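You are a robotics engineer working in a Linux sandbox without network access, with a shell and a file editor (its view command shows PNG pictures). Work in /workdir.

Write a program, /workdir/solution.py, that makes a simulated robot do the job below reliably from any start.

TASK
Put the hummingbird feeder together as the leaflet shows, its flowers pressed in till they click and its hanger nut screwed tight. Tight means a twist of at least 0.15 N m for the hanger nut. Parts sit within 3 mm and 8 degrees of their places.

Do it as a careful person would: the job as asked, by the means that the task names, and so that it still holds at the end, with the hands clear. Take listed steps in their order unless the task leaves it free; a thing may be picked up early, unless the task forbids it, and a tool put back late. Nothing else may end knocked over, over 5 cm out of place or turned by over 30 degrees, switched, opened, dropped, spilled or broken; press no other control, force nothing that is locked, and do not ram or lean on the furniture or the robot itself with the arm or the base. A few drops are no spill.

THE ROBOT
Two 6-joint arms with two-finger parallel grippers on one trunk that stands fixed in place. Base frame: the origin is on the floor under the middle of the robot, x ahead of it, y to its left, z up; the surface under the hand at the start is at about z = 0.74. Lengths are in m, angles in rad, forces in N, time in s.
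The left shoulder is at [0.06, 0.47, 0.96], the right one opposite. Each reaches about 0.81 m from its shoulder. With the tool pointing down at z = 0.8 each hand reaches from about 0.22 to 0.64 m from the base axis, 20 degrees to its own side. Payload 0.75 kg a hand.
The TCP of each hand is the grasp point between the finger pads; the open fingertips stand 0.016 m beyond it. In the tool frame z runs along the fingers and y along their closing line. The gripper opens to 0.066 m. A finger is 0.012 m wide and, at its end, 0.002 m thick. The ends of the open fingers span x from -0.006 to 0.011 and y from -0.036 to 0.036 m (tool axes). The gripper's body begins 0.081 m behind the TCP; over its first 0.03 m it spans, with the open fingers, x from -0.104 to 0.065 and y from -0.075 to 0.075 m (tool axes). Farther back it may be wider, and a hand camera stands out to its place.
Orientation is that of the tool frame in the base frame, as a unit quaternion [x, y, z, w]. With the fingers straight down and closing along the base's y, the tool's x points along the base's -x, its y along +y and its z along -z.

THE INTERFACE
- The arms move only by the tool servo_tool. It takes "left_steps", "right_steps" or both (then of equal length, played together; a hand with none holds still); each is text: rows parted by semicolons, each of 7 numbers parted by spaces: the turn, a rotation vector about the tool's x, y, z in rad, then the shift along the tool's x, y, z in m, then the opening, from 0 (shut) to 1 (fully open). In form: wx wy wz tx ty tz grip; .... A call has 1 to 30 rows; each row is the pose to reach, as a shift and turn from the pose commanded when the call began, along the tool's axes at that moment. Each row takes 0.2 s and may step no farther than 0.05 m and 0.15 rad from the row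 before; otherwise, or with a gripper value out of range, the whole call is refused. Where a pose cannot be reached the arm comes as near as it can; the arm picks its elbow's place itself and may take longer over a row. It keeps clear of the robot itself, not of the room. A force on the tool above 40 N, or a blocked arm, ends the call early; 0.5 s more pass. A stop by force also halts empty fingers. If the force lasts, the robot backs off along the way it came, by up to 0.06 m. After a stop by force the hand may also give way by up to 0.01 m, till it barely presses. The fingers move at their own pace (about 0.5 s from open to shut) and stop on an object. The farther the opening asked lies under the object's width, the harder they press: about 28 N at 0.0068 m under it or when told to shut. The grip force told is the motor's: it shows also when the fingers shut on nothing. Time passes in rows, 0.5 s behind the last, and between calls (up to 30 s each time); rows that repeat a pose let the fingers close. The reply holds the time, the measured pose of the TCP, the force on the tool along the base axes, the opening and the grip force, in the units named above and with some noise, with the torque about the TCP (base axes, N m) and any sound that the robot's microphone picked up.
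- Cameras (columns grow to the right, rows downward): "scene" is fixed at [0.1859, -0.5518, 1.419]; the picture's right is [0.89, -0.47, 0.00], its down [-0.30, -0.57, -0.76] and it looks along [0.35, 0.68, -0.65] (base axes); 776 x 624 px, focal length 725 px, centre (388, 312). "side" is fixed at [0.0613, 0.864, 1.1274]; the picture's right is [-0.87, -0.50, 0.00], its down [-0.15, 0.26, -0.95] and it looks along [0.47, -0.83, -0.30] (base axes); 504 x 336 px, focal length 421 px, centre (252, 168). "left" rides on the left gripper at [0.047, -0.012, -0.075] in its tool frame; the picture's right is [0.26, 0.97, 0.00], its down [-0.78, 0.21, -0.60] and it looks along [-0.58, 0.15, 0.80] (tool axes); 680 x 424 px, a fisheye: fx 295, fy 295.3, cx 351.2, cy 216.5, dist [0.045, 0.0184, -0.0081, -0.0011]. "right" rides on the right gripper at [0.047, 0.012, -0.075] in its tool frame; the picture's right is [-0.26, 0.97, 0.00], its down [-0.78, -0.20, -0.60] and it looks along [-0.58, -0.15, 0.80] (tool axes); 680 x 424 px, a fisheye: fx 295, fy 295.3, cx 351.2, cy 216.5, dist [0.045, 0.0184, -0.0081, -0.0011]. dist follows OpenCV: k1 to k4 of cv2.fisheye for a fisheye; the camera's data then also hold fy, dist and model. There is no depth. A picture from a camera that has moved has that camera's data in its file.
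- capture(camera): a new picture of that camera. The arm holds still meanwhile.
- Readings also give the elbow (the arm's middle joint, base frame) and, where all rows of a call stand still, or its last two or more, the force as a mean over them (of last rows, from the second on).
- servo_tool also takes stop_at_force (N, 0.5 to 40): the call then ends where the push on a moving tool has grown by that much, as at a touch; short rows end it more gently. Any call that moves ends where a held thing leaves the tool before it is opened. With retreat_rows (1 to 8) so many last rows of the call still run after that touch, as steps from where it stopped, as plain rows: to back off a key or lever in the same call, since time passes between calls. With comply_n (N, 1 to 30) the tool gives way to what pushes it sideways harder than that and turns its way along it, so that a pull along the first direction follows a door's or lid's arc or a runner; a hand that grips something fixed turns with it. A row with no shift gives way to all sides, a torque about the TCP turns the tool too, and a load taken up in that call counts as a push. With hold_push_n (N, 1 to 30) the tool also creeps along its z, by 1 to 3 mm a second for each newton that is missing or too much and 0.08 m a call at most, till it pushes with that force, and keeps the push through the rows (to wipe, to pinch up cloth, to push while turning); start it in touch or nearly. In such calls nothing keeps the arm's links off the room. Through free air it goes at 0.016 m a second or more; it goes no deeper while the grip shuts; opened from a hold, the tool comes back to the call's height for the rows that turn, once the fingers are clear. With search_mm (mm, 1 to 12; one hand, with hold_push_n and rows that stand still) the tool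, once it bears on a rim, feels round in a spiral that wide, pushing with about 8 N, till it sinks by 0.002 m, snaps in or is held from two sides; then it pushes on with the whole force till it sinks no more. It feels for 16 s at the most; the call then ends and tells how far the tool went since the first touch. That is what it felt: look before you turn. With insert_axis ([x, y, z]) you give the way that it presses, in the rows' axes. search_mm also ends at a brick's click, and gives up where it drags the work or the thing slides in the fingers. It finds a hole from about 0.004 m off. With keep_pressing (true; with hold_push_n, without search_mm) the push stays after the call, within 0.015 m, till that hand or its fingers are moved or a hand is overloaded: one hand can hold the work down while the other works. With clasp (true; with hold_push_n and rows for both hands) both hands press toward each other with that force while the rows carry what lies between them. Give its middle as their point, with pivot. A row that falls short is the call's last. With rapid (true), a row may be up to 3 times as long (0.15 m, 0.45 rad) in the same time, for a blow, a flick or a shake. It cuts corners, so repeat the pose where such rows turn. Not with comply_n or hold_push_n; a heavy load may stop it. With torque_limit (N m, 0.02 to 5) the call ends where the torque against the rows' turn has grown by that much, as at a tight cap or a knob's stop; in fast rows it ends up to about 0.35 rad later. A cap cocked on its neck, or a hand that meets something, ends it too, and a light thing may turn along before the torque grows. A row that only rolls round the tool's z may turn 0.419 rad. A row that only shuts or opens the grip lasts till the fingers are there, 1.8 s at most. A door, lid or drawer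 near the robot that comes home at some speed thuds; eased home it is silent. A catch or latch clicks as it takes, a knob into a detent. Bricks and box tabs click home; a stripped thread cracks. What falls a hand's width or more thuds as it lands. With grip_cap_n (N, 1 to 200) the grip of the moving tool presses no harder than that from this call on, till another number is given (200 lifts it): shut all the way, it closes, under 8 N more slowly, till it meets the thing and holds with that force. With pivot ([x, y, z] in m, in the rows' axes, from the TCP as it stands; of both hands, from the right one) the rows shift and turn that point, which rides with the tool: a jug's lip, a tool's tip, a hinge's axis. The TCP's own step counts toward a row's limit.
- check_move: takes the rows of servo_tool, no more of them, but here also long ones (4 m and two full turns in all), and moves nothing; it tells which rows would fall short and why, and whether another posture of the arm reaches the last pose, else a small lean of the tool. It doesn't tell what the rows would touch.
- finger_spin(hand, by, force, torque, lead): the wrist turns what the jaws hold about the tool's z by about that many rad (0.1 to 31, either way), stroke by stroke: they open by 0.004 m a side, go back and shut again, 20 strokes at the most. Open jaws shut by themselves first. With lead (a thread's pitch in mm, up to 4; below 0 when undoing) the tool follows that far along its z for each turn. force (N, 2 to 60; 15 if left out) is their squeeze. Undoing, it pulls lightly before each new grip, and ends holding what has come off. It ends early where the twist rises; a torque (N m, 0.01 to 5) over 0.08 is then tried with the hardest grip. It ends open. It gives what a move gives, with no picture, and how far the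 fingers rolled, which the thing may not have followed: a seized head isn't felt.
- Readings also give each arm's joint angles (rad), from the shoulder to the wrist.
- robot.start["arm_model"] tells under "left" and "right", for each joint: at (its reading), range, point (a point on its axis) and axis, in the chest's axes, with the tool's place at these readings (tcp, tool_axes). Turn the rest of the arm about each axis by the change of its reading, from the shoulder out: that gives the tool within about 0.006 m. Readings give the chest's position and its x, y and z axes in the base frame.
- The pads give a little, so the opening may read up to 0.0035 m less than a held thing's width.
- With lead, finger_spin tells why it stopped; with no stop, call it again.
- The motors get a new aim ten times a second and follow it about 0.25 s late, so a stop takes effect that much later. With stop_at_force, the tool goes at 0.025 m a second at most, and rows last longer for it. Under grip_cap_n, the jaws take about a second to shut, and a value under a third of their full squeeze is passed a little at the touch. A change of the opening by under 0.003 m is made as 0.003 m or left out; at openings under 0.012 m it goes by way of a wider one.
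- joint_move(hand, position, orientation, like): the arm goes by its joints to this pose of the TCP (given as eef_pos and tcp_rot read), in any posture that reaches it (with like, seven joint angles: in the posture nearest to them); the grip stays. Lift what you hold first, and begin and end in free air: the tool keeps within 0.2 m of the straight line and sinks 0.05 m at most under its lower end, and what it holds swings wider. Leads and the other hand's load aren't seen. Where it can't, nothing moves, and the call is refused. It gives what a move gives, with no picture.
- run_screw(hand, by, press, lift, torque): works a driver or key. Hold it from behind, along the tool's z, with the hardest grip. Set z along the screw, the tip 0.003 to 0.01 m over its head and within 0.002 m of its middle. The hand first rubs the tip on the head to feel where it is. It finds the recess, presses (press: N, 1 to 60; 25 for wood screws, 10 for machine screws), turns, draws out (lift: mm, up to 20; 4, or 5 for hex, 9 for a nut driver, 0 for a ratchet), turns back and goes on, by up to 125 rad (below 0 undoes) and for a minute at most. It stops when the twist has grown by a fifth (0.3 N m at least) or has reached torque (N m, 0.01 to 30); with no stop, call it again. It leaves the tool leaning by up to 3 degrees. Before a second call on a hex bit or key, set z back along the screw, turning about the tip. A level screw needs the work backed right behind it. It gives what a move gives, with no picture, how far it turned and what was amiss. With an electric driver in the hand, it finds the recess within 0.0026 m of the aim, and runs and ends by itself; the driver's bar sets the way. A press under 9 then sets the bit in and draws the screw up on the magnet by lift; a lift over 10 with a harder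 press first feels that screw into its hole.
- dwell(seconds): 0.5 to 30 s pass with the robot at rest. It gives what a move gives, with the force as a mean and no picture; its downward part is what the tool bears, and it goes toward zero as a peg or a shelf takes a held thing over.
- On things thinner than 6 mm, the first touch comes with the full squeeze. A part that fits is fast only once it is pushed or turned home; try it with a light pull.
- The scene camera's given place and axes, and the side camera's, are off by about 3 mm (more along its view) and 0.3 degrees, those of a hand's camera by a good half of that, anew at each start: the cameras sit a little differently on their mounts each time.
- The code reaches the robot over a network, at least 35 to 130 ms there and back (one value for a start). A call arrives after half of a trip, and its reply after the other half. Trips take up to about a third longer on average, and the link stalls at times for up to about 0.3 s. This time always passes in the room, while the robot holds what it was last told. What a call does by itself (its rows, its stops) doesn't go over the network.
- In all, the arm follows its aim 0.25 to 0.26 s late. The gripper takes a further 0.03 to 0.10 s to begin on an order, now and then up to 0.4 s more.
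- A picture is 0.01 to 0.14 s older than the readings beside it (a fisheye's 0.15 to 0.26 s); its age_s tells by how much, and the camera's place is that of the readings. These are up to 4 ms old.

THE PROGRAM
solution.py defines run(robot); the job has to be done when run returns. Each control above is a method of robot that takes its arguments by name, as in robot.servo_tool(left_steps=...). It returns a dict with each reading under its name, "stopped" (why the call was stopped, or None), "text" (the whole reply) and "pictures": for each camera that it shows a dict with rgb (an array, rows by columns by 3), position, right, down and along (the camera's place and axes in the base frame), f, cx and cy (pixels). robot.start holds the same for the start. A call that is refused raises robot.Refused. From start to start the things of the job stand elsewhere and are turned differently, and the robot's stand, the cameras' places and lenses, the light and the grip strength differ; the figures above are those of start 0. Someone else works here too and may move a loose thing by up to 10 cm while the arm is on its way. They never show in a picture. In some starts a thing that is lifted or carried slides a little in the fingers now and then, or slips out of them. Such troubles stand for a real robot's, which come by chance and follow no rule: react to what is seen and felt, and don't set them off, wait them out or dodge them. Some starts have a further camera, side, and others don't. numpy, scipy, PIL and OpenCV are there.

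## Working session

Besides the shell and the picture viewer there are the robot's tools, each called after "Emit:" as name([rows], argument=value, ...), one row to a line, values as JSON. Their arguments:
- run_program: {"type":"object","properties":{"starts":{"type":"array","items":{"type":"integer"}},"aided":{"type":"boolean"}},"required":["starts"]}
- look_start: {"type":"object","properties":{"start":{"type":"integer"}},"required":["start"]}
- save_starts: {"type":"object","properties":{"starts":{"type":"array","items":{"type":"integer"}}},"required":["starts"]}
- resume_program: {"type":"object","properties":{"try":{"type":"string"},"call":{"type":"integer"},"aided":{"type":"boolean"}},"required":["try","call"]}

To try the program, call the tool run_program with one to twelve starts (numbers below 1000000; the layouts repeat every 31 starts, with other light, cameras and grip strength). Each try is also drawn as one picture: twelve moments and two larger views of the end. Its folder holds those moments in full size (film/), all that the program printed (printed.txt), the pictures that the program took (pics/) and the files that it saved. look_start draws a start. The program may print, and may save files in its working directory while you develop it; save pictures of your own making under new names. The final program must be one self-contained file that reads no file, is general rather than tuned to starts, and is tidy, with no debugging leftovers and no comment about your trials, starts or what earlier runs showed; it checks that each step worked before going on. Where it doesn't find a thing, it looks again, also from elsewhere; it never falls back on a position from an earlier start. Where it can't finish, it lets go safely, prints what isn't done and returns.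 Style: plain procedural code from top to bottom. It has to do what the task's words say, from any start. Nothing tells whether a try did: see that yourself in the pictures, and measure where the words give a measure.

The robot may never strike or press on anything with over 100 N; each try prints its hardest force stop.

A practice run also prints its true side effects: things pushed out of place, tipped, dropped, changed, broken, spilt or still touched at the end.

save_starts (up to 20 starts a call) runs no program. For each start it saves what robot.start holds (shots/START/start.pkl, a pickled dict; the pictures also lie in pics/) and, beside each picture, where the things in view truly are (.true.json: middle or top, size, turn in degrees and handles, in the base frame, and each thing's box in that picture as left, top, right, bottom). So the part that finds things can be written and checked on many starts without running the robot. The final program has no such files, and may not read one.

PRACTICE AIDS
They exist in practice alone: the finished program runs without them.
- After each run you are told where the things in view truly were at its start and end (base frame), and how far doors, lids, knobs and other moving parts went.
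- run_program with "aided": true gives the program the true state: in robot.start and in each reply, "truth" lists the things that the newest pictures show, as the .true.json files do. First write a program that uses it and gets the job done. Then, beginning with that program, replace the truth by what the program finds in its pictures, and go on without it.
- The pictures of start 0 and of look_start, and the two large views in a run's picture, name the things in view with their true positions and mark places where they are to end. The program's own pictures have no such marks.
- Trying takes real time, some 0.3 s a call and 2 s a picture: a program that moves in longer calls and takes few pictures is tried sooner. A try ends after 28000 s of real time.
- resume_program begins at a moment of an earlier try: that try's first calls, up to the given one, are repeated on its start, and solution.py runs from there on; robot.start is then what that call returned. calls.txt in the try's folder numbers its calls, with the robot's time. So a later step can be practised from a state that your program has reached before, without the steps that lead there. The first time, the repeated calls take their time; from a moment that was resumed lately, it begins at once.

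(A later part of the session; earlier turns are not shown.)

```bash
cd /workdir; cat src/a_vision.py
```

```text
"""Assemble the hummingbird feeder: cover, five flowers, ant moat cup, hanger nut.

The arms' readings are some degrees off, so every part is measured in pictures by
fitting its outline, and each hand is steered by what a hand camera sees.
Lengths are in m and angles in rad. A pose is (rotation matrix, position); a part's
origin lies on its axis, at its foot.
"""
import time

import cv2
import numpy as np
from scipy.ndimage import gaussian_filter1d
from scipy.spatial.transform import Rotation

UP = np.array([0.0, 0.0, 1.0])
DEG = np.pi / 180
FIFTH = 2 * np.pi / 5
TABLE = 0.74
TABLE_X = (0.17, 0.80)
TABLE_Y = (-0.50, 0.62)

ROD_TOP = 0.098
PORT_RADIUS = 0.0548
PORT_TOP = 0.0142
SLOT_PITCH = 0.047
SLOT_FLOOR = 0.009
FLOWER_TOP = 0.024
NUT_RADIUS = 0.0129
NUT_BODY = 0.016
RADIUS = {"dish": 0.079, "cover": 0.103, "holder": 0.122, "cup": 0.025, "nut": 0.016, "flower": 0.013}
DEAD_BAND = np.array([0.003, 0.011, 0.005])
PINCH = np.array([0.003, 0.0, 0.009])
TIPS = np.array([0.0, 0.0, 0.016])
YAW_PERIOD = {"cover": FIFTH, "flower": FIFTH, "nut": np.pi}
CLEAR = 0.92
TWIST = 0.27
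COVER_SEAT = 0.027
SEAT = {"flower": 0.006, "cup": 0.030, "nut": 0.064}
TOUCH = {"flower": PORT_TOP, "cup": ROD_TOP - COVER_SEAT, "nut": ROD_TOP - COVER_SEAT}
GRASP_HEIGHT = {"dish": 0.075, "cover": 0.024, "flower": 0.0225, "cup": 0.017, "nut": 0.011, "ring": 0.030}
GRASP_TILT = {"dish": 0.0, "cover": 0.0, "flower": 0.15, "cup": 0.15, "nut": 0.1}
OPENING = {"dish": 0.066, "cover": 0.066, "flower": 0.042, "cup": 0.066, "nut": 0.06, "ring": 0.042}
WIDTH = {"dish": 0.005, "cover": 0.030, "flower": 0.023, "cup": 0.047, "nut": 0.026}


class Unfinished(Exception):
    """A step of the job could not be done."""


# ---------------------------------------------------------------- geometry

def unit(v):
    return v / np.linalg.norm(v, axis=-1, keepdims=True)


def turn(vector):
    return Rotation.from_rotvec(vector).as_matrix()


def turn_vector(matrix):
    return Rotation.from_matrix(matrix).as_rotvec()


def heading(angle):
    angle = np.asarray(angle, float)
    return np.stack([np.cos(angle), np.sin(angle), 0 * angle], -1)


def bearing(v):
    return np.arctan2(v[1], v[0])


def wrap(angle, period=2 * np.pi):
    return (angle + period / 2) % period - period / 2


def level_pose(position, yaw=0.0):
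    return turn(UP * yaw), np.array(position, float)


def compose(a, b):
    return a[0] @ b[0], a[0] @ b[1] + a[1]


def invert(a):
    return a[0].T, -a[0].T @ a[1]


def place(pose, points):
    return np.asarray(points) @ pose[0].T + pose[1]


def flat_distance(a, b):
    return np.linalg.norm((np.asarray(a) - b)[..., :2], axis=-1)


def lean(a, b=UP):
    return np.arccos(np.clip(a @ b, -1, 1))


def crossing(eyes, points):
    """Where the lines of sight from the eyes through the points meet."""
    across = [np.eye(3) - np.outer(sight, sight) for sight in unit(np.array(points) - eyes)]
    return np.linalg.solve(sum(across), sum(a @ eye for a, eye in zip(across, eyes)))


# ---------------------------------------------------------------- pictures

def camera_pose(picture):
    axes = np.stack([picture["right"], picture["down"], picture["along"]], 1)
    return Rotation.from_matrix(axes).as_matrix(), np.array(picture["position"], float)


def make_view(picture):
    """Colour channels relative to the grey of the table, with the camera's data."""
    rgb = picture["rgb"].astype(np.float32)
    top = rgb.max(2)
    grey = (top - rgb.min(2) < 0.3 * top) & (top > 70)
    rgb /= np.median(rgb[grey], axis=0) if grey.sum() > 1000 else 150.0
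    r, g, b = cv2.split(rgb)
    smooth = cv2.GaussianBlur(rgb, (0, 0), 1.2)
    dark = cv2.morphologyEx(np.uint8(smooth.max(2) < 0.4), cv2.MORPH_OPEN, np.ones((7, 7), np.uint8))
    count, labels, stats, _ = cv2.connectedComponentsWithStats(dark)
    robot_parts = np.isin(labels, [i for i in range(1, count) if stats[i, cv2.CC_STAT_AREA] > 2500])
    axes, eye = camera_pose(picture)
    return {
        "axes": axes,
        "eye": eye,
        "focal": np.array([picture["f"], picture.get("fy", picture["f"])]),
        "centre": np.array([picture["cx"], picture["cy"]]),
        "dist": picture.get("dist"),
        "hidden": cv2.dilate(np.float32(robot_parts), np.ones((7, 7), np.uint8)),
        "light": (r + g + b) / 3,
        "r": r,
        "red": r - g,
        "warm": r - b,
        "yellow": g - b,
        "petal": g - 0.35 * r - 0.65 * b,
        "rgb": rgb,
    }


def pixels(view, points):
    q = (points - view["eye"]) @ view["axes"]
    if view["dist"] is None:
        return q[..., :2] / np.maximum(q[..., 2:], 1e-3) * view["focal"] + view["centre"]
    radius = np.hypot(q[..., 0], q[..., 1]) + 1e-12
    angle = np.minimum(np.arctan2(radius, q[..., 2]), 1.5)
    bent = angle * np.polyval([*view["dist"][::-1], 1.0], angle ** 2)
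    return q[..., :2] * (bent / radius)[..., None] * view["focal"] + view["centre"]


def sample(image, uv, outside=0.0):
    flat = np.clip(uv, -10, 5000).astype(np.float32).reshape(-1, 2)
    padded = np.resize(flat, (-(-len(flat) // 1024), 1024, 2))
    values = cv2.remap(image, padded, None, cv2.INTER_LINEAR, borderValue=float(outside))
    return values.ravel()[:len(flat)].reshape(uv.shape[:-1])


def colour_mask(view, colour):
    """1 where a pixel has the colour, 0 where not."""
    if "is_" + colour not in view:
        r, g, b = cv2.split(cv2.GaussianBlur(view["rgb"], (0, 0), 0.8))
        if colour == "red":
            mask = (r - g > 0.1 * r + 0.03) & (g - b < 0.3 * (r - g))
        elif colour == "yellow":
            mask = (g - b > 0.5 * g + 0.03) & (g > 0.68 * r)
        else:
            mask = (r - b > 0.22 * r + 0.03) & (g - b > 0.6 * (r - g)) & (r > 0.95 * g)
        view["is_" + colour] = np.float32(mask)
    return view["is_" + colour]


# ---------------------------------------------------------------- outlines of the parts

def circle(radius, z, count, centre=(0.0, 0.0)):
    out = heading((np.arange(count) + 0.5) * 2 * np.pi / count)
    return out * radius + [centre[0], centre[1], z], np.cross(UP, out), out


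def segment(a, b, count):
    a, b = np.array(a, float), np.array(b, float)
    return a + (b - a) * (np.arange(count)[:, None] + 0.5) / count, np.tile(unit(b - a), (count, 1))


def crease(points, tangents, outward, eye, keep=None):
    """Points of a sharp edge with the direction across it, as seen from the eye."""
    across = unit(np.cross(tangents, points - eye))
    across *= np.where((across * outward).sum(1) < 0, -1, 1)[:, None]
    return (points, across) if keep is None else (points[keep], across[keep])


def rim(radius, z, count, eye, side=0, centre=(0.0, 0.0)):
    """A round edge: all of it (side 0), the half that faces the eye (1) or the far half (-1)."""
    points, tangents, out = circle(radius, z, count, centre)
    return crease(points, tangents, out, eye, side * (unit(eye - points) * out).sum(1) >= 0.03 * abs(side))


def tube(points, tangents, radius, eye):
    """Both flanks of a round bar."""
    sight = points - eye
    sight -= tangents * (sight * tangents).sum(1, keepdims=True)
    sine = np.minimum(radius / np.linalg.norm(sight, axis=1, keepdims=True), 0.99)
    side = unit(np.cross(tangents, sight)) * np.sqrt(1 - sine ** 2)
    across = np.vstack([side - unit(sight) * sine, -side - unit(sight) * sine])
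    return np.vstack([points, points]) + radius * across, across


def petal_radius(angle):
    return 0.01192 + 0.00159 * np.cos(5 * angle)


def unhidden(edges, eye, is_solid):
    """Those points of the edges past which the eye sees the background and not the part itself."""
    points, across = (np.vstack(part) for part in zip(*edges))
    past = (points + across * 0.0007)[:, None] + unit(points - eye)[:, None] * np.linspace(-0.045, 0.045, 91)[:, None]
    clear = ~is_solid(*np.moveaxis(past, -1, 0)).any(1)
    return points[clear], across[clear]


def in_flower(x, y, z):
    flare = np.clip((z - 0.018) / 0.0043, 0, 1)
    width = 0.00865 + (petal_radius(np.arctan2(y, x)) - 0.00865) * flare
    return (z > 0) & (z < FLOWER_TOP) & (np.hypot(x, y) < np.where(z < 0.0094, 0.0035, width))


def in_nut(x, y, z):
    body = (z > NUT_BODY - 0.001) & (np.hypot(x, y) < np.interp(z, [NUT_BODY, 0.02, 0.023, 0.024], [NUT_RADIUS, 0.004, 0.004, 0]))
    return body | (np.hypot(np.hypot(x, z - 0.037) - 0.014, y) < 0.0018)


def flower_outline(eye, with_stem):
    angle = np.arange(50) * FIFTH / 10
    points = heading(angle) * petal_radius(angle)[:, None] + UP * FLOWER_TOP
    tangents = unit(np.roll(points, -1, 0) - np.roll(points, 1, 0))
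    out = np.cross(tangents, UP)
    points[((eye - points) * out).sum(1) > 0, 2] -= 0.0017
    edges = [crease(points, tangents, out, eye), rim(0.00865, 0.0094, 28, eye),
             tube(*segment(UP * 0.0105, UP * 0.017, 4), 0.00865, eye)]
    if with_stem:
        edges += [rim(0.003, 0.0, 14, eye), tube(*segment(UP * 0.001, UP * 0.008, 5), 0.004, eye)]
    return unhidden(edges, eye, in_flower)


def nut_outline(eye):
    """From above the brass flank mirrors the table, so that only the shoulder shows an edge."""
    angle = np.linspace(-0.9, np.pi + 0.9, 26)
    out = np.stack([np.cos(angle), 0 * angle, np.sin(angle)], 1)
    edges = [tube(out * 0.014 + UP * 0.037, np.cross([0, 1.0, 0], out), 0.0017, eye)]
    if lean(unit(eye)) < 0.6:
        edges += [rim(NUT_RADIUS, NUT_BODY, 60, eye)]
    else:
        edges += [rim(NUT_RADIUS, NUT_BODY, 40, eye, -1), rim(NUT_RADIUS, 0.0, 40, eye, 1),
                  tube(*segment(UP * 0.002, UP * 0.012, 5), NUT_RADIUS, eye)]
    return unhidden(edges, eye, in_nut)


def outline(kind, eye):
    """The edges of a part in its own frame: (points, across), channel, and 1 if the channel falls across them."""
    if kind == "cover":
        edges = [(tube(*circle(0.1003, 0.0075, 60)[:2], 0.0022, eye), "red", 1),
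                 (rim(0.0839, 0.0086, 60, eye, -1), "red", 1)]
        for k in range(5):
            out = heading((k + 0.5) * FIFTH)
            edges += [(rim(0.00436, 0.0119, 12, eye, 0, heading(k * FIFTH) * PORT_RADIUS), "red", -1),
                      (tube(*segment(out * 0.087 + UP * 0.0074, out * 0.096 + UP * 0.0074, 4), 0.0019, eye), "red", 1)]
        return edges
    if kind == "dish":
        tip = crease(*circle(0.0018, ROD_TOP, 12), eye)
        far = (tip[0] * eye)[:, :2].sum(1) < -0.7 * 0.0018 * np.linalg.norm(eye[:2])
        return [(rim(0.0785, 0.0341, 90, eye), "light", 1), (rim(0.0522, -0.0005, 40, eye), "light", -1),
                (tube(*segment(UP * 0.04, UP * 0.094, 18), 0.0026, eye), "warm", 1),
                ((tip[0][far], tip[1][far]), "warm", 1)]
    if kind == "cup":
        return [(rim(0.0245, 0.026, 40, eye, -1), "red", 1), (rim(0.0219, 0.026, 40, eye), "r", -1),
                (rim(0.0233, 0.0033, 40, eye, 1), "red", 1),
                (tube(*segment(UP * 0.006, UP * 0.014, 3), 0.0237, eye), "red", 1),
                (tube(*segment(UP * 0.015, UP * 0.024, 3), 0.0242, eye), "red", 1),
                (rim(0.00784, 0.028, 16, eye), "r", 1), (rim(0.00322, 0.028, 10, eye), "r", -1)]
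    if kind == "nut":
        return [(nut_outline(eye), "yellow", 1)]
    if kind == "holder":
        edges = []
        for out, half, count in ((heading(0), 0.025, 10), (heading(np.pi / 2), 0.119, 36)):
            for o in (out, -out):
                middle, along = o * (0.144 - half), np.cross(UP, o) * half
                z = 0.0 if (eye - middle) @ o > 0 else 0.018
                edges.append((crease(*segment(middle - along + UP * z, middle + along + UP * z, count), o, eye), "warm", 1))
                if z == 0.0 and (eye - middle) @ o > 0.03:
                    top = segment(middle - along + UP * 0.018, middle + along + UP * 0.018, count)
                    edges.append((crease(*top, o, eye), "r", 1))
        return edges
    if kind == "flower":
        return [(flower_outline(eye, False), "petal", 1), (rim(0.00135, 0.0169, 8, eye), "light", -1)]
    if kind == "free flower":
        return [(flower_outline(eye, True), "petal", 1), (rim(0.00135, 0.0169, 8, eye), "light", -1)]
    edges = []
    for side in (1, -1):
        a, b, c, d = (np.array([x, side * (0.033 + y), z]) for x, y, z in (
            (-0.02046, 0.0052, -0.04), (-0.0016, 0.0001, 0.0132), (0.00905, 0.00285, 0.0138), (0.0144, 0.01325, -0.012)))
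        edges += [(crease(*segment(a, b, 24), [0, -side, 0], eye), "light", -1),
                  (crease(*segment(c, d, 16), [0, side, 1], eye), "light", -1)]
    return edges


# ---------------------------------------------------------------- fitting outlines to pictures

def measure_edges(view, kind, pose, window):
    """For the outline's points in view: where they are, and how many pixels off the picture has the edge."""
    edges = outline(kind, place(invert(pose), view["eye"]))
    points = place(pose, np.vstack([e[0][0] for e in edges]))
    across = np.vstack([e[0][1] for e in edges]) @ pose[0].T
    scale = np.linalg.norm(points - view["eye"], axis=1) / view["focal"][0]
    uv = pixels(view, points)
    step = pixels(view, points + across * scale[:, None]) - uv
    steps = np.arange(-window - 2, window + 2.01, 0.5)
    lines = uv[:, None] + steps[:, None] * step[:, None]
    bundle = lines + np.array([-1, 0, 1])[:, None, None, None] * (step[:, ::-1] * [1, -1])[:, None]
    profile = np.zeros(lines.shape[:2])
    first = 0
    for (part, _), channel, sign in edges:
        if len(part):
            rows = slice(first, first + len(part))
            profile[rows] = -sign * sample(view[channel], bundle[:, rows]).mean(0)
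            first += len(part)
    slope = 2 * gaussian_filter1d(profile, 1.2, axis=1, order=1, mode="nearest")
    hidden = sample(view["hidden"], lines + 2 * np.sign(lines - view["centre"]), 1.0) > 0.1
    slope[hidden] = 0
    i = np.arange(len(points))
    k = np.argmax((slope * np.exp(-0.35 * (steps / window) ** 2))[:, 3:-3], 1) + 3
    for _ in range(2):
        k = k + (slope[i, k + 1] > slope[i, k]) - 1 * (slope[i, k - 1] > slope[i, k])
    a, b, c = slope[i, k - 1], slope[i, k], slope[i, k + 1]
    offset = steps[k] + 0.5 * np.clip(0.5 * (a - c) / np.minimum(a - 2 * b + c, -1e-9), -1, 1)
    shown = ~hidden[:, len(steps) // 2]
    found = shown & (b > 0.02) & (a > 0) & (c > 0)
    return points, across / scale[:, None], offset, found, shown


def fit(view, kind, guess, slack, windows=(10, 6, 4, 3, 2, 2), pivot=None):
    """Fit a part's outline, starting at the guess.

    slack tells how far off the guess may be: tilt, yaw, sideways, height. The tilt is about the pivot.
    Gives the pose, the change that led to it, the share of the outline that agrees and the share in view.
    """
    pivot = guess[1] if pivot is None else pivot
    prior = np.diag(1 / np.array(slack, float)[[0, 0, 1, 2, 2, 3]] ** 2)
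    change, pose = np.zeros(6), guess
    for window in windows:
        points, across, offset, found, shown = measure_edges(view, kind, pose, window)
        rows = np.column_stack([np.cross(points - pivot, across)[:, :2],
                                np.cross(points - pose[1], across) @ pose[0][:, 2], across])[found]
        step = np.zeros(6)
        for spread in max(0.5, window / 4) * np.array([4, 3, 2, 1.5, 1, 1, 1]):
            weighted = rows.T / (1 + ((offset[found] - rows @ step) / spread) ** 2) / max(0.7, window / 4) ** 2
            step = np.linalg.solve(weighted @ rows + prior, weighted @ offset[found] - prior @ change)
        change += step
        tilt = turn([change[0], change[1], 0])
        pose = tilt @ guess[0] @ turn(UP * change[2]), pivot + tilt @ (guess[1] + change[3:] - pivot)
    agree = (abs(offset[found] - rows @ step) < max(1.0, window / 3)).sum()
    return {"pose": pose, "guess": guess, "change": change, "shown": shown.mean(), "votes": agree - 0.3 * shown.sum(),
            "score": agree / (shown.sum() + 0.25 * (~shown).sum() + 5)}


def fit_any_yaw(view, kind, guess, slack, windows=(16, 10, 6, 4, 3, 2, 2), pivot=None):
    period = YAW_PERIOD.get(kind)
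    yaws = [0.0] if period is None else np.arange(6) * period / 6
    starts = [(guess[0] @ turn(UP * yaw), guess[1]) for yaw in yaws]
    fits = [fit(view, kind, start, slack, windows, pivot) for start in starts]
    return max(fits, key=lambda result: result["votes"])


def search_pattern(kind):
    """The part's colour, points that should show it, points around that shouldn't, and the grid step."""
    if kind == "cover":
        inner = np.vstack([circle(r, 0.012, n)[0] for r, n in ((0.03, 6), (0.075, 14))])
        return "red", inner, circle(0.118, 0.005, 16)[0], 0.008
    if kind == "cup":
        inner = np.vstack([circle(0.019, z, 8)[0] for z in (0.008, 0.026)])
        return "red", inner, circle(0.04, 0.014, 14)[0], 0.004
    if kind == "nut":
        inner = np.vstack([circle(0.009, z, 6)[0] for z in (0.004, 0.013)])
        return "brass", inner, np.vstack([circle(r, 0.006, 10)[0] for r in (0.024, 0.034)]), 0.003
    if kind == "flower":
        return "yellow", circle(0.006, 0.009, 8)[0], circle(0.024, 0.009, 10)[0], 0.003
    if kind == "dish":
        around = np.vstack([circle(r, z, 6)[0] for r, z in ((0.016, 0.05), (0.016, 0.08), (0.035, 0.02))])
        return "brass", segment(UP * 0.037, UP * 0.095, 10)[0], around, 0.002
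    x = np.linspace(-0.108, 0.108, 7)
    inner = [[u, v, 0.018] for u in x for v in (-0.016, 0.016)]
    around = [[u, v, 0.009] for u in x for v in (-0.048, 0.048)] + [[u, v, 0.009] for u in (-0.14, 0.14) for v in (-0.015, 0, 0.015)]
    return "brass", np.array(inner), np.array(around), 0.008


def candidates(view, kind, z, near, within, avoid):
    """Level poses at height z at which the picture has a patch of the part's colour and size."""
    colour, inner, around, step = search_pattern(kind)
    mask = colour_mask(view, colour)
    grid = np.stack(np.meshgrid(np.arange(*TABLE_X, step), np.arange(*TABLE_Y, step), [z]), -1).reshape(-1, 3)
    grid = grid[flat_distance(grid, near) < within]
    for centre, radius in avoid:
        grid = grid[flat_distance(grid, centre) > radius]
    close = cv2.dilate(mask, np.ones((25, 25) if kind in ("cover", "holder") else (5, 5), np.uint8))
    grid = grid[sample(close, pixels(view, grid + UP * inner[:, 2].mean())) > 0]
    if not len(grid):
        return []
    likely = np.where(view["hidden"] > 0, np.float32(0.3), mask)
    yaws = np.arange(0, 180, 10) * DEG if kind == "holder" else [0.0]
    scores = np.array([sample(likely, pixels(view, grid[:, None] + inner @ turn(UP * yaw).T), 0.3).mean(1)
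                       - sample(likely, pixels(view, grid[:, None] + around @ turn(UP * yaw).T), 0.3).mean(1)
                       for yaw in yaws])
    best, poses = scores.max(0), []
    while len(poses) < 5 and best.max() > 0.3:
        i = np.argmax(best)
        poses.append(level_pose(grid[i], yaws[np.argmax(scores[:, i])]))
        best[flat_distance(grid, grid[i]) < min(RADIUS[kind], 0.04)] = -1
    return sorted(poses, key=lambda pose: flat_distance(pose[1], near)) if kind == "flower" else poses


def search_windows(view, kind, position):
    size = RADIUS[kind] * view["focal"][0] / np.linalg.norm(position - view["eye"])
    return np.maximum(2, np.round(min(0.3 * size, 20) * np.array([1, 0.7, 0.45, 0.3, 0.2, 0.1, 0.1])))


def is_sane(result, doubt):
    return (np.hypot(*result["change"][:2]) < 2.5 * doubt[0] + 0.02 and abs(result["change"][5]) < 3 * doubt[1] + 0.008
            and result["shown"] > 0.3)


def find(view, kind, z, doubt, near=np.zeros(3), within=2.0, avoid=()):
    """The best fit of a part that stands level at height z, or None. doubt: the camera's tilt and height error."""
    best = None
    for guess in candidates(view, kind, z, near, within, avoid):
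        slack = (doubt[0], 0.3, 0.03, doubt[1])
        result = fit_any_yaw(view, kind, guess, slack, search_windows(view, kind, guess[1]), view.get("pivot"))
        if is_sane(result, doubt) and (best is None or result["score"] > best["score"]):
            best = result
        if best is not None and best["score"] > 0.75:
            break
    return best if best is not None and best["score"] > 0.45 else None
```

```bash
cd /workdir; cat src/b_motion.py
```

```text
# ---------------------------------------------------------------- the hands

def make_hand(robot, name):
    """All that is known of a hand. Its read pose is corrected by a tilt and a lift that pictures tell."""
    hand = {"robot": robot, "name": name, "side": 1 if name == "left" else -1, "grip": 1.0, "tilt": np.zeros(3), "lift": 0.0,
            "slack": np.zeros(3), "clicked": False}
    hand["shoulder"] = np.array(robot.start["chest position"]) + [0.06, 0.47 * hand["side"], 0.0]
    note(hand, robot.start)
    hand["given mount"] = hand["mount"] = compose(invert(hand["pose"]), camera_pose(robot.start["pictures"][name]))
    return hand


def read(hand, key):
    return np.array(hand["reading"][hand["name"] + "_" + key], float)


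def note(hand, reading):
    hand["reading"] = reading
    hand["pose"] = Rotation.from_quat(read(hand, "tcp_rot")).as_matrix(), read(hand, "eef_pos")
    return reading


def arm_plane(hand):
    return turn(UP * bearing(read(hand, "elbow") - hand["shoulder"]))


def tool(hand):
    return turn(arm_plane(hand) @ hand["tilt"]) @ hand["pose"][0], hand["pose"][1] + UP * hand["lift"]


def tool_at(point, yaw, tilt, grasp=PINCH):
    """The tool's pose with its grasp point there, the fingers leaning toward the yaw by the tilt."""
    axes = turn(UP * yaw) @ turn([0, -tilt, 0]) @ np.diag([-1.0, 1.0, -1.0])
    return axes, np.asarray(point) - axes @ grasp


def shifted(pose, by):
    return pose[0], pose[1] + by


def wrist(hand, pose):
    return pose[1] - 0.2 * pose[0][:, 2] - hand["shoulder"]


def arm_angles(hand, pose):
    """The turn of the shoulder, its dip and the bend of the elbow."""
    w = wrist(hand, pose)
    half = np.arccos(min(np.linalg.norm(w) / 0.606, 0.999))
    return np.array([bearing(w), -np.arcsin(unit(w)[2]) - half, 2 * half])


def strain(hand, pose):
    """How awkward a pose is: over 1 the arm is nearly stretched, the wrist nearly straight or the gripper at the trunk."""
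    span, angles = np.linalg.norm(wrist(hand, pose)), arm_angles(hand, pose)
    forearm = heading(angles[0]) * np.cos(angles[1] + angles[2]) - UP * np.sin(angles[1] + angles[2])
    back = place(pose, [[0.08, 0.075, -0.1], [0.08, -0.075, -0.1]])[:, 0].min()
    excess = [(span - 0.55) / 0.04, (0.75 - lean(pose[0][:, 2], forearm)) / 0.45, (0.16 - back) / 0.02]
    return (np.maximum(0.0, excess) ** 2).sum()


def outward(hand, point):
    return bearing(np.asarray(point) - hand["shoulder"])


def view_pose(hand, point, distance=0.17):
    """An easy pose in which the fingers point at the point from that distance."""
    options = [(strain(hand, pose) + (tilt - 0.15) ** 2 + 0.3 * yaw ** 2, pose)
               for tilt in np.arange(0, 40, 3) * DEG for yaw in np.array([0, 20, 40]) * DEG * hand["side"]
               for pose in [tool_at(point, outward(hand, point) + yaw, tilt, UP * distance / np.cos(tilt))]]
    return min(options, key=lambda option: option[0])[1]


def play(hand, rows, **options):
    """Run the rows. A joint that has moved is left at that edge of its friction's dead band."""
    before = arm_angles(hand, hand["pose"])
    text = "; ".join(" ".join(f"{value:.5f}" for value in (*row, hand["grip"])) for row in rows)
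    reply = note(hand, hand["robot"].servo_tool(**{hand["name"] + "_steps": text}, **options))
    moved = arm_angles(hand, hand["pose"]) - before
    hand["slack"] = np.where(abs(moved) > 0.003, DEAD_BAND * np.sign(moved), hand["slack"])
    hand["clicked"] |= "snap" in reply["text"] or "click" in reply["text"]
    return reply


def take_up(hand, wanted):
    """The extra joint turns that cross the friction's dead band, and the row that makes them."""
    extra = np.where(abs(wanted) > 0.0015, DEAD_BAND * np.sign(wanted) - hand["slack"], 0.0)
    axes, position = hand["pose"]
    across = arm_plane(hand)[:, 1]
    joints = (UP, hand["shoulder"]), (across, hand["shoulder"]), (across, read(hand, "elbow"))
    twists = [np.concatenate([axis @ axes, np.cross(axis, position - point) @ axes]) for axis, point in joints]
    return extra, extra @ twists


def move(hand, pose, step=0.03, rest=0, **options):
    """Go straight to the pose. The rows count from where the tool is read, which takes up the arm's sag."""
    while True:
        start, now = hand["pose"], tool(hand)
        way = np.concatenate([turn_vector(now[0].T @ pose[0]), (pose[1] - now[1]) @ start[0]])
        count = int(max(np.linalg.norm(way[:3]) / 0.11, np.linalg.norm(way[3:]) / step)) + 1
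        rows = [way * min(k / count, 1) for k in range(1, min(count + rest, 30) + 1)]
        wanted = arm_angles(hand, compose(start, (turn(rows[-1][:3]), rows[-1][3:]))) - arm_angles(hand, start)
        extra, row = take_up(hand, wanted)
        hand["slack"] = np.clip(hand["slack"] + wanted + extra, -DEAD_BAND, DEAD_BAND)
        reply = play(hand, np.array(rows) + row, **options)
        if count <= 30 or reply["stopped"]:
            return not reply["stopped"]


def descend(hand, pose, point, sideways=0.001):
    """Lower a point of the tool to its place in that pose, in steps that each also put it right sideways.

    The steps all go down, so that the shoulder's friction keeps its side. After an overshoot they begin anew.
    """
    for step in range(18):
        error = place(pose, point) - place(tool(hand), point)
        height, off = -error[2], flat_distance(error, 0.0) / sideways
        if step < 9 and height < (-0.001 if off > 2 else -0.002):
            height = 0.012
        elif height < (0.001 if off < 1 else -0.001):
            break
        else:
            height = min(height - 0.0007, height * (0.3 if off < 1 else 0.5), 0.012)
        if not move(hand, shifted(pose, UP * height), 0.01, 1):
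            return False
    return True


def set_grip(hand, width, **options):
    hand["grip"] = float(np.clip(width / 0.066, 0, 1))
    play(hand, [np.zeros(6)] * 3, **options)
    return float(read(hand, "gripper_width"))


def travel(hand, pose, height):
    """Go to the pose by way of that height."""
    start = tool(hand)
    stops = [shifted(p, UP * (height - p[1][2])) for p in (start, pose) if p[1][2] < height - 0.01]
    return all(move(hand, stop, 0.025) for stop in stops + [pose])


# ---------------------------------------------------------------- looking

def look(hand):
    time.sleep(0.4)
    hand["view"] = view = make_view(hand["robot"].capture(camera=hand["name"])["pictures"][hand["name"]])
    hand["pose"] = compose((view["axes"], view["eye"]), invert(hand["given mount"]))
    return aim_view(hand, view)


def aim_view(hand, view):
    pose = tool(hand)
    view["axes"], view["eye"] = compose(pose, hand["mount"])
    view["pivot"] = pose[1]
    return view


def calibrate_mount(hand, view):
    """Find how the camera sits on the hand from the edges of the open fingers."""
    own = dict(view, axes=hand["mount"][0], eye=hand["mount"][1], hidden=np.zeros_like(view["hidden"]))
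    result = fit(own, "fingers", level_pose(np.zeros(3)), (0.003, 0.003, 0.0015, 0.002), (16, 12, 8, 5, 3, 2, 2), own["eye"])
    if result["score"] > 0.4:
        hand["mount"] = compose(invert(result["pose"]), hand["mount"])
    aim_view(hand, view)


def levelled(result):
    return result["guess"][0] @ turn(UP * result["change"][2]), result["guess"][1] + result["change"][3:]


def correct(hand, view, result):
    """A big part that stands level at a known height tells how the hand is off. Gives the part's pose."""
    hand["tilt"] = hand["tilt"] - arm_plane(hand).T @ (result["change"][:3] * [1, 1, 0])
    hand["lift"] -= result["change"][5]
    aim_view(hand, view)
    return shifted(levelled(result), -UP * result["change"][5])


def sight(hand, kind, expected, view=None, within=0.14, avoid=()):
    """Where the hand's camera sees a standing part that is expected at about that pose; None if it doesn't."""
    view = look(hand) if view is None else view
    big = kind in ("dish", "cover")
    doubt = (0.04 if big else 0.001, 0.004)
    slack, windows = (doubt[0], 0.3, 0.03, doubt[1]), search_windows(view, kind, expected[1])
    result = fit(view, kind, expected, slack, windows, view["pivot"])
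    if result["score"] < 0.65 or not is_sane(result, doubt):
        others = [fit_any_yaw(view, kind, expected, slack, windows, view["pivot"]),
                  find(view, kind, expected[1][2], doubt, expected[1], within, avoid)]
        result = max((other for other in others if other and is_sane(other, doubt) and other["score"] > 0.42),
                     key=lambda other: other["score"], default=None)
    if not result:
        return None
    return correct(hand, view, result) if big else levelled(result)


def without(view, colour):
    """The view with everything of that colour taken as hidden."""
    return dict(view, hidden=np.maximum(view["hidden"], cv2.dilate(colour_mask(view, colour), np.ones((3, 3)))))


def creep_axis(hand, inward):
    return [round(float(v), 4) for v in hand["pose"][0].T @ unit(-UP - inward * arm_plane(hand)[:, 0])]


def press(hand, force, rows=8, inward=0.45, row=np.zeros(6), **options):
    """Creep down till the tool pushes with that force. The soft arm pushes straight down if it aims a little inward."""
    return play(hand, [row] * rows, hold_push_n=force, insert_axis=creep_axis(hand, inward), **options)
```

```bash
cd /workdir; cat src/c_job.py
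```

```text
def roll(hand, angle, step, **options):
    """Turn the tool about its own axis; a positive angle is clockwise from above."""
    count = int(abs(angle) / step) + 1
    return play(hand, [[0, 0, angle * min(k / count, 1), 0, 0, 0] for k in range(1, min(count + 1, 30) + 1)], **options)


def ease(hand):
    """Take the push off the tool."""
    press(hand, 1, 6)
    play(hand, [[0, 0, 0, *np.array(creep_axis(hand, 0.45)) * -0.004]])


def let_go(hand, opening):
    ease(hand)
    set_grip(hand, opening)


def rise(hand, by):
    return move(hand, shifted(tool(hand), UP * by), 0.012)


def park(hand):
    goal = tool_at([0.28, 0.42 * hand["side"], 1.0], 0.0, 0.0)
    if np.linalg.norm(tool(hand)[1] - goal[1]) > 0.04:
        travel(hand, goal, CLEAR)


def choose_hand(hands, *points):
    """The hand that has the shorter way to the points. The other one gets out of the way."""
    near, *others = sorted(hands, key=lambda hand: flat_distance(points, hand["shoulder"]).max())
    for other in others:
        park(other)
    return near


# ---------------------------------------------------------------- finding the parts

def foot_height(world, kind):
    return TABLE + {"flower": SLOT_FLOOR, "cover": COVER_SEAT * world["covered"]}.get(kind, 0.0)


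def look_alikes(world, kind):
    """Places where a patch of that part's colour is something else."""
    return [(world["cover"][1], RADIUS["cover"])] if kind in ("flower", "cup", "nut") and "cover" in world else []


def guesses(hands, world, kind):
    """Where the part may stand: where it was last seen, then what the hands find as they look over the table."""
    z, avoid = foot_height(world, kind), look_alikes(world, kind)
    last = world.get(kind, level_pose([0.45, 0.0, z]))
    if kind in world:
        yield last
    spots = [np.array([x, y, TABLE]) for x in (0.33, 0.55) for y in (-0.3, -0.1, 0.1, 0.35)]
    for spot in sorted(spots, key=lambda spot: flat_distance(spot, last[1])):
        hand = choose_hand(hands, spot)
        travel(hand, view_pose(hand, spot, 0.22), CLEAR)
        result = find(look(hand), kind, z, (0.02, 0.005), last[1], avoid=avoid)
        if result:
            yield levelled(result)


def locate(hands, world, kind, *targets):
    """Bring a hand over a standing part. Gives the hand and the part's pose as that hand sees it."""
    z = foot_height(world, kind)
    for guess in guesses(hands, world, kind):
        pose = guess
        for _ in range(3):
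            aim = pose[1] * [1, 1, 0] + UP * z
            hand = choose_hand(hands, aim, *targets)
            hand["grip"] = 1.0
            travel(hand, view_pose(hand, aim), CLEAR)
            pose = sight(hand, kind, (pose[0], aim), avoid=look_alikes(world, kind))
            if pose is None:
                break
            if flat_distance(pose[1], aim) < 0.06:
                world[kind] = pose[0], pose[1] * [1, 1, 0] + UP * z
                return hand, pose
    raise Unfinished(f"the {kind} was not found standing on the table")


def survey(hands, world):
    """Calibrate both hand cameras and get a first idea of where the parts are."""
    for hand in hands:
        travel(hand, tool_at([0.33, 0.02 + 0.24 * hand["side"], 0.99], 0.0, 0.0), CLEAR)
        calibrate_mount(hand, look(hand))
    scene = make_view(hands[0]["robot"].capture(camera="scene")["pictures"]["scene"])
    for kind in ("cover", "dish", "holder", "cup", "nut"):
        result = find(scene, kind, TABLE, (0.002, 0.001), avoid=look_alikes(world, kind))
        if result:
            world[kind] = levelled(result)
    locate(hands, world, "holder")
    ends = place(world["holder"], [[k * SLOT_PITCH, 0, SLOT_FLOOR] for k in (-2, 2)])
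    world["flower"] = level_pose(max(ends, key=lambda end: end[1]))


def site_cost(hands, world, points):
    """How bad the places are for the feeder: it should stand free, within easy reach of both hands."""
    things = [*place(world["holder"], segment([-0.11, 0, 0], [0.11, 0, 0], 12)[0])]
    things += [world[kind][1] for kind in ("cup", "nut") if kind in world]
    room = flat_distance(points[:, None], np.array(things)).min(1)
    if "cover" in world:
        room = np.minimum(room, flat_distance(points, world["cover"][1]) - 0.06)
    reach_left, reach_right = (flat_distance(points, hand["shoulder"]) for hand in hands)
    return reach_right + 2 * np.maximum(0, reach_left - 0.54) + 2 * np.maximum(0, 0.15 - room)


def choose_site(hands, world):
    grid = np.stack(np.meshgrid(np.arange(0.325, 0.46, 0.005), np.arange(-0.01, 0.25, 0.005), [TABLE]), -1).reshape(-1, 3)
    return grid[np.argmin(site_cost(hands, world, grid))]


# ---------------------------------------------------------------- picking up and putting down

def is_holding(hand):
    return hand["grip"] == 0 and read(hand, "gripper_width") > 0.002


def plan_grasp(hand, kind, part, target):
    """The tool's axes for a grasp that is easy both at the part and at its target."""
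    options = []
    for tilt in np.arange(0, 41, 2.5) * DEG:
        there = min(strain(hand, tool_at(target, outward(hand, target) + yaw * hand["side"], tilt)) for yaw in (0.3, 0.8))
        for yaw in np.arange(-60, 61, 10) * DEG:
            pose = tool_at(part[1] + UP * GRASP_HEIGHT[kind], outward(hand, part[1]) + yaw, tilt)
            cost = strain(hand, pose) + there + 4 * (tilt - GRASP_TILT[kind]) ** 2 + 0.2 * (yaw - 0.3 * hand["side"]) ** 2
            if kind == "nut":
                cost += 2 * max(0.0, abs(pose[0][:, 1] @ part[0][:, 0]) - 0.3) ** 2
            options.append((cost, pose[0]))
    return min(options, key=lambda option: option[0])[1]


def reach(hand, kind, part, axes):
    """Bring the open fingers round the part, looking at each step. Gives its pose, or None if it has gone."""
    def grasp_pose(back):
        return axes, part[1] + UP * GRASP_HEIGHT[kind] - axes @ (PINCH + UP * back)

    hand["grip"] = OPENING[kind] / 0.066
    move(hand, grasp_pose(0.075), 0.02)
    for back in (0.028, 0.0, 0.0):
        seen = sight(hand, kind, part, within=0.02)
        if seen is None or flat_distance(seen[1], part[1]) > 0.025:
            return None
        part = seen
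        if back:
            move(hand, grasp_pose(back), 0.015, 1)
        elif not descend(hand, grasp_pose(0.0), PINCH, 0.0015):
            return None
    return part


def refit(hand, kind, view):
    """Measure how the part lies in the fingers, in which it may have slid. Tells whether it was recognised."""
    shape = "free flower" if kind == "flower" else kind
    now = tool(hand)
    guess, pivot = compose(now, hand["grasped"]), place(now, PINCH)
    slack = (0.03, 0.1, 0.003, 0.002) if kind == "cover" else (0.004, 0.1, 0.002, 0.0002)
    best = fit(view, shape, guess, slack, (10, 6, 4, 3, 2, 2), pivot)
    if best["score"] < 0.55:
        for angle, drop in ((0.0, 0.0), (-0.2, 0.0), (0.2, 0.0), (0.0, 0.007)):
            swing = turn(now[0][:, 1] * angle)
            start = swing @ guess[0], pivot + swing @ (guess[1] - pivot) - UP * drop
            other = fit(view, shape, start, (0.12, 0.2, 0.008, 0.008), (22, 16, 10, 6, 4, 3, 2, 2), pivot)
            slid = np.linalg.norm(other["pose"][1] - guess[1]) > 0.004 or best["score"] < 0.4
            best = other if slid and other["score"] > best["score"] + 0.08 else best
    if best["score"] > 0.35:
        hand["held"] = compose(invert(now), best["pose"])
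    return best["score"] > 0.35


def pick(hands, world, kind, target):
    """Find the part and lift it. Gives the hand that holds it."""
    for _ in range(5):
        hand, part = locate(hands, world, kind, target)
        part = reach(hand, kind, part, plan_grasp(hand, kind, part, target))
        if part is not None:
            hand["held"] = compose(invert(tool(hand)), part)
            hand["held"][1][1] -= place(hand["held"], UP * GRASP_HEIGHT[kind])[1]
            hand["grasped"], hand["source"] = hand["held"], part[1]
            width = set_grip(hand, 0.0)
            if abs(width - WIDTH[kind]) < 0.15 * WIDTH[kind] + 0.002:
                rise(hand, 0.035)
                if is_holding(hand) and (refit(hand, kind, look(hand)) or kind == "flower"):
                    return hand
                if is_holding(hand):
                    sink(hand)
            set_grip(hand, OPENING[kind])
        move(hand, shifted(tool(hand), tool(hand)[0][:, 2] * -0.05), 0.015)
    raise Unfinished(f"the {kind} could not be picked up")


def held_pose(hand):
    return compose(tool(hand), hand["held"])


def holding_at(hand, position, yaw):
    """The tool's pose that has the held part level at that position."""
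    return compose(level_pose(position, yaw), invert(hand["held"]))


def plan_yaw(hand, position, yaws=np.arange(0, 360, 10) * DEG):
    """Of the part's possible yaws at that position, the one that is easiest for the arm."""
    def cost(yaw):
        pose = holding_at(hand, position, yaw)
        return strain(hand, pose) + 0.3 * wrap(bearing(-pose[0][:, 0]) - outward(hand, position) - 0.4 * hand["side"]) ** 2
    return min(yaws, key=cost)


def carry(hand, position, yaw, clearance):
    """Take the held part to the position, with its foot that far over the table on the way."""
    pose = holding_at(hand, position, yaw)
    travel(hand, pose, TABLE + clearance + pose[1][2] - position[2])
    return is_holding(hand)


def sink(hand):
    """Let the tool creep down till it or what it holds rests on something."""
    row = take_up(hand, np.array([0.0, 1.0, 1.0]))[1]
    for step in range(8):
        before, holding = hand["pose"][1][2], is_holding(hand)
        press(hand, 3, 10, 0.07, row * (step == 0))
        if before - hand["pose"][1][2] < 0.006 or holding != is_holding(hand):
            break


def put_down(hand, position, clearance):
    yaw = plan_yaw(hand, position)
    if carry(hand, position + UP * 0.02, yaw, clearance):
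        descend(hand, holding_at(hand, position + UP * 0.008, yaw), hand["held"][1], 0.004)
        if is_holding(hand):
            sink(hand)
            ease(hand)
    set_grip(hand, 0.066)
    rise(hand, 0.05)


def lower_onto(hand, seat, yaw, touch):
    """Lower the held part to just over the height at which it would touch if it missed, then let it sink.

    Tells whether it has gone in.
    """
    descend(hand, holding_at(hand, seat + UP * (touch + 0.003), yaw), hand["held"][1], 0.0008)
    if is_holding(hand):
        sink(hand)
    return is_holding(hand) and -0.008 < held_pose(hand)[1][2] - seat[2] < min(0.55 * touch, 0.012)


def misses(hand, size):
    """Sideways offsets for one try after the other."""
    return np.array([[0, 0, 0], [0, 0, 0], [-1, 0, 0], [1, 0, 0], [0, 1, 0], [0, -1, 0]]) @ arm_plane(hand).T * size


# ---------------------------------------------------------------- the steps of the leaflet

def bring_dish(hands, world):
    """Stand the dish where both hands can work on it."""
    for _ in range(5):
        site = choose_site(hands, world)
        if "dish" in world and flat_distance(world["dish"][1], site) < 0.03:
            dish = locate(hands, world, "dish")[1]
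            here, best = site_cost(hands, world, np.array([dish[1], site]))
            if here < best + 0.05 and dish[1][0] > 0.3:
                return
        hand = pick(hands, world, "dish", site + UP * GRASP_HEIGHT["dish"])
        put_down(hand, site, 0.06)
        world["dish"] = level_pose(site)
    raise Unfinished("the dish could not be brought within reach")


def fit_cover(hands, world):
    """The cover hides the rod from the hand that holds it. So that hand sights the rod beforehand, from the
    very pose it will come back to, and the other hand watches that the dish stays where it is."""
    left, right = hands
    touch = ROD_TOP - COVER_SEAT - 0.0067
    for _ in range(4):
        bring_dish(hands, world)
        park(right)
        facing = outward(left, world["dish"][1]) + 0.4
        travel(left, tool_at(world["dish"][1] + UP * 0.135, facing, 0.0), CLEAR)
        dish = sight(left, "dish", world["dish"])
        if dish is None:
            continue
        sighted = left["tilt"], left["lift"]
        seat = dish[1] + UP * COVER_SEAT
        pick([left], world, "cover", seat + UP * 0.1)
        left["tilt"], left["lift"] = sighted
        yaw = min(np.arange(0, 360, 2) * DEG, key=lambda yaw: abs(wrap(bearing(-holding_at(left, seat, yaw)[0][:, 0]) - facing)))
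        if not carry(left, seat + UP * (touch + 0.045), yaw, 0.13):
            continue
        side = heading(outward(right, seat) + 0.25)
        travel(right, tool_at(dish[1] - 0.2 * side + UP * 0.18, bearing(side), 0.3), CLEAR)
        watched = sight(dict(right), "dish", dish)
        park(right)
        if watched is not None and flat_distance(watched[1], dish[1]) < 0.04:
            for offset in misses(left, 0.005)[1:]:
                refit(left, "cover", look(left))
                if lower_onto(left, seat + offset, yaw, touch):
                    world["cover"], world["covered"] = level_pose(seat, yaw), True
                    let_go(left, 0.066)
                    rise(left, 0.075)
                    return
                if not is_holding(left):
                    break
                move(left, holding_at(left, seat + UP * (touch + 0.025), yaw), 0.01)
        if is_holding(left):
            put_down(left, left["source"], 0.13)
    raise Unfinished("the cover is not on the rod")


def seat_of(world, kind, port=0):
    """The position of a seated part's foot, and the yaws that it may have there."""
    cover = world["cover"]
    if kind == "flower":
        yaws = bearing(cover[0][:, 0]) + np.arange(5) * FIFTH
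        return place(cover, heading(port * FIFTH) * PORT_RADIUS + UP * SEAT[kind]), yaws
    return cover[1] + UP * SEAT[kind], np.arange(0, 360, 10) * DEG


def note_feeder(world, before, cover):
    """Take the cover's new pose, with the ports numbered as before."""
    yaw = bearing(before[0][:, 0])
    world["cover"] = level_pose(cover[1], yaw + wrap(bearing(cover[0][:, 0]) - yaw, FIFTH))


def see_feeder(hand, world, view):
    cover = sight(hand, "cover", world["cover"], without(view, "yellow"))
    if cover is not None:
        note_feeder(world, world["cover"], cover)
        aim_view(hand, view)
    return cover is not None


def inspect(hands, world, *targets):
    """Look at the feeder from above. Gives the hand and its view."""
    before = world["cover"]
    hand, cover = locate(hands, world, "cover", *targets)
    note_feeder(world, before, cover)
    return hand, aim_view(hand, hand["view"])


def is_seated(view, world, kind, port=0):
    seat, yaws = seat_of(world, kind, port)
    result = fit_any_yaw(view, kind, level_pose(seat, yaws[0]), (0.001, 0.3, 0.003, 0.002), (8, 6, 4, 3, 2, 2))
    return result["score"] > 0.42 and flat_distance(result["pose"][1], seat) < 0.006


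def hover(hand, world, kind, port):
    """Bring the held part close over its seat, by what the camera shows on the way. Gives the seat and the yaw."""
    touch = TOUCH[kind] - SEAT[kind]
    seat, yaws = seat_of(world, kind, port)
    yaw = plan_yaw(hand, seat, yaws)
    distance = 0.0 if flat_distance(held_pose(hand)[1], seat) < 0.02 else 0.05
    for _ in range(6):
        axis = holding_at(hand, seat, yaw)[0][:, 2]
        position = seat + UP * (touch + 0.025)
        if distance:
            position = position + axis / axis[2] * max(distance, TABLE + 0.13 - position[2])
        if not carry(hand, position, yaw, 0.13 if distance else 0.0):
            return None
        view, before = look(hand), seat
        seen = see_feeder(hand, world, view)
        refit(hand, kind, view)
        seat, yaws = seat_of(world, kind, port)
        yaw = min(yaws, key=lambda other: abs(wrap(other - yaw)))
        if seen and not distance and flat_distance(seat, before) < 0.012:
            return seat, yaw
        distance = min(distance + 0.05, 0.15) if not seen else 0.05 * (flat_distance(seat, before) > 0.04)
    raise Unfinished("the feeder is not to be seen")


def press_home(hand, is_in):
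    """Press a flower till it clicks, feeling for the hole if it stands on the port's collar."""
    press(hand, 17) if is_in else press(hand, 17, 5, 0.0, search_mm=5)
    if not hand["clicked"] and is_holding(hand):
        press(hand, 21)
    return hand["clicked"]


def insert(hand, world, kind, port=0):
    """Put the held part into its place on the cover and let go. Tells whether that is done; if not, the hand is empty."""
    touch = TOUCH[kind] - SEAT[kind]
    for attempt, offset in enumerate(misses(hand, 0.0025)):
        found = hover(hand, world, kind, port)
        if found is None:
            return False
        seat, yaw = found
        hand["clicked"] = False
        done = is_in = lower_onto(hand, seat + offset, yaw, touch)
        if kind == "flower" and (is_in or attempt > 0):
            done = press_home(hand, is_in)
            is_in = done or held_pose(hand)[1][2] - seat[2] < 0.55 * touch
        if is_in or not is_holding(hand):
            let_go(hand, OPENING[kind])
            rise(hand, 0.05)
            return done
        ease(hand)
        rise(hand, 0.02)
    raise Unfinished(f"the {kind} would not go into its place")


def push_flower(hand, world, port):
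    """Press a flower that stands loose in its port with the fingertips. Tells whether it clicked."""
    tips = TIPS + [0.004, 0.0, 0.0]
    top = seat_of(world, "flower", port)[0] + UP * FLOWER_TOP
    axes = view_pose(hand, top, 0.016)[0]
    hand["grip"], hand["clicked"] = 0.017 / 0.066, False
    move(hand, (axes, top - axes @ (tips + UP * 0.06)), 0.02)
    if see_feeder(hand, world, look(hand)):
        top = seat_of(world, "flower", port)[0] + UP * FLOWER_TOP
        move(hand, (axes, top + UP * 0.025 - axes @ tips), 0.015)
        descend(hand, (axes, top + UP * 0.004 - axes @ tips), tips)
        sink(hand)
        for force in (18, 26):
            if not hand["clicked"]:
                press(hand, force)
        ease(hand)
    rise(hand, 0.06)
    return hand["clicked"]


def fit_flowers(hands, world):
    for hand in hands:
        inspect([hand], world)
        if hand is hands[0]:
            park(hand)
    ports = sorted(range(5), key=lambda port: -flat_distance(seat_of(world, "flower", port)[0], hands[1]["shoulder"]))
    for port in ports:
        for _ in range(3):
            seat = seat_of(world, "flower", port)[0]
            hand = pick(hands, world, "flower", seat + UP * GRASP_HEIGHT["flower"])
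            if insert(hand, world, "flower", port):
                break
            hand, view = inspect(hands, world, seat)
            if is_seated(view, world, "flower", port):
                if not any(push_flower(hand, world, port) for _ in range(2)):
                    print("A flower is in its port, but no click was heard.")
                break
        else:
            raise Unfinished("a flower keeps slipping")
    view = inspect(hands, world)[1]
    if not all(is_seated(view, world, "flower", port) for port in ports):
        print("Not all of the flowers are seen in their ports.")


def fit_on_rod(hands, world, kind):
    for _ in range(3):
        hand = pick(hands, world, kind, seat_of(world, kind)[0] + UP * GRASP_HEIGHT[kind])
        if insert(hand, world, kind) or is_seated(inspect(hands, world)[1], world, kind):
            return
    raise Unfinished(f"the {kind} is not on the rod")


def turn_to(hand, facing, angle):
    """Roll the tool till its yaw lies that far from the facing."""
    roll(hand, wrap(bearing(-tool(hand)[0][:, 0]) - facing - angle / 2) - angle / 2, 0.35)


def measure_nut(hand, nut, facing):
    """The nut's pose from two views half a turn apart, which ends with the wrist wound back. None if it isn't seen."""
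    eyes, shoulders = [], []
    for angle in (-np.pi / 2, np.pi / 2):
        if abs(wrap(bearing(-tool(hand)[0][:, 0]) - facing - angle)) > 0.7:
            turn_to(hand, facing, angle)
        view = look(hand)
        result = fit_any_yaw(view, "nut", nut, (0.001, 0.3, 0.004, 0.002), (14, 10, 6, 4, 3, 2, 2))
        if result["score"] < 0.33:
            return None
        nut = levelled(result)
        eyes.append(view["eye"])
        shoulders.append(nut[1] + UP * NUT_BODY)
    return nut[0], crossing(eyes, shoulders) - UP * NUT_BODY


def approach_nut(hand, world, facing):
    """Bring the fingers over the ring. Gives a first guess of the nut's pose."""
    hand["grip"] = OPENING["ring"] / 0.066
    travel(hand, tool_at(seat_of(world, "nut")[0] + UP * 0.085, facing, 0.0, TIPS), CLEAR + 0.02)
    if not see_feeder(hand, world, look(hand)):
        inspect([hand], world)
        hand["grip"] = OPENING["ring"] / 0.066
    nut = level_pose(seat_of(world, "nut")[0])
    travel(hand, tool_at(nut[1] + UP * 0.06, facing, 0.0, TIPS), tool(hand)[1][2])
    return nut


def grip_ring(hand, nut, facing):
    """Shut the fingers flat on the ring. Gives the turn that the wrist has left."""
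    angle = wrap(bearing(nut[0][:, 0]) - facing - 0.6, np.pi) + 0.6
    goal = tool_at(nut[1] + UP * GRASP_HEIGHT["ring"], facing + angle, 0.0, TIPS)
    turn_to(hand, facing, angle)
    error = tool(hand)[1] - goal[1]
    if error[2] < 0.006 and flat_distance(error, 0.0) > 0.0015:
        move(hand, shifted(goal, UP * 0.012), 0.01)
    descend(hand, goal, TIPS, 0.0012)
    set_grip(hand, 0.0)
    return angle + np.pi / 2


def screw_nut(hands, world):
    """Run the nut down by its ring in half turns, then tighten it. The push keeps the dish from turning along."""
    hand = choose_hand(hands, world["cover"][1])
    facing = outward(hand, world["cover"][1])
    turned, nut = 0.0, None
    for _ in range(30):
        nut = measure_nut(hand, nut or approach_nut(hand, world, facing), facing)
        if nut is None:
            continue
        stroke = grip_ring(hand, nut, facing)
        push = 6 if turned < 2 * np.pi else 12 if turned < 9.5 * np.pi else 18
        press(hand, push, 5)
        before = read(hand, "joint angles")[6]
        resists = roll(hand, stroke, 0.25, hold_push_n=push, torque_limit=0.1)["stopped"]
        turned += abs(read(hand, "joint angles")[6] - before)
        tight = False
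        if resists and turned > 6 * np.pi:
            press(hand, 25)
            tight = "torque" in (roll(hand, 0.85, 0.03, hold_push_n=25, torque_limit=TWIST)["stopped"] or "")
        let_go(hand, OPENING["ring"])
        if tight:
            rise(hand, 0.06)
            return
    raise Unfinished("the nut is not tight")


def run(robot):
    hands = [make_hand(robot, name) for name in ("left", "right")]
    world = {"covered": False}
    try:
        survey(hands, world)
        fit_cover(hands, world)
        fit_flowers(hands, world)
        fit_on_rod(hands, world, "cup")
        fit_on_rod(hands, world, "nut")
        screw_nut(hands, world)
        print("The feeder is put together.")
    except (Unfinished, robot.Refused) as trouble:
        print("Not done:", trouble)
    for hand in hands:
        if is_holding(hand):
            put_down(hand, hand["source"], 0.14)
        park(hand)
```

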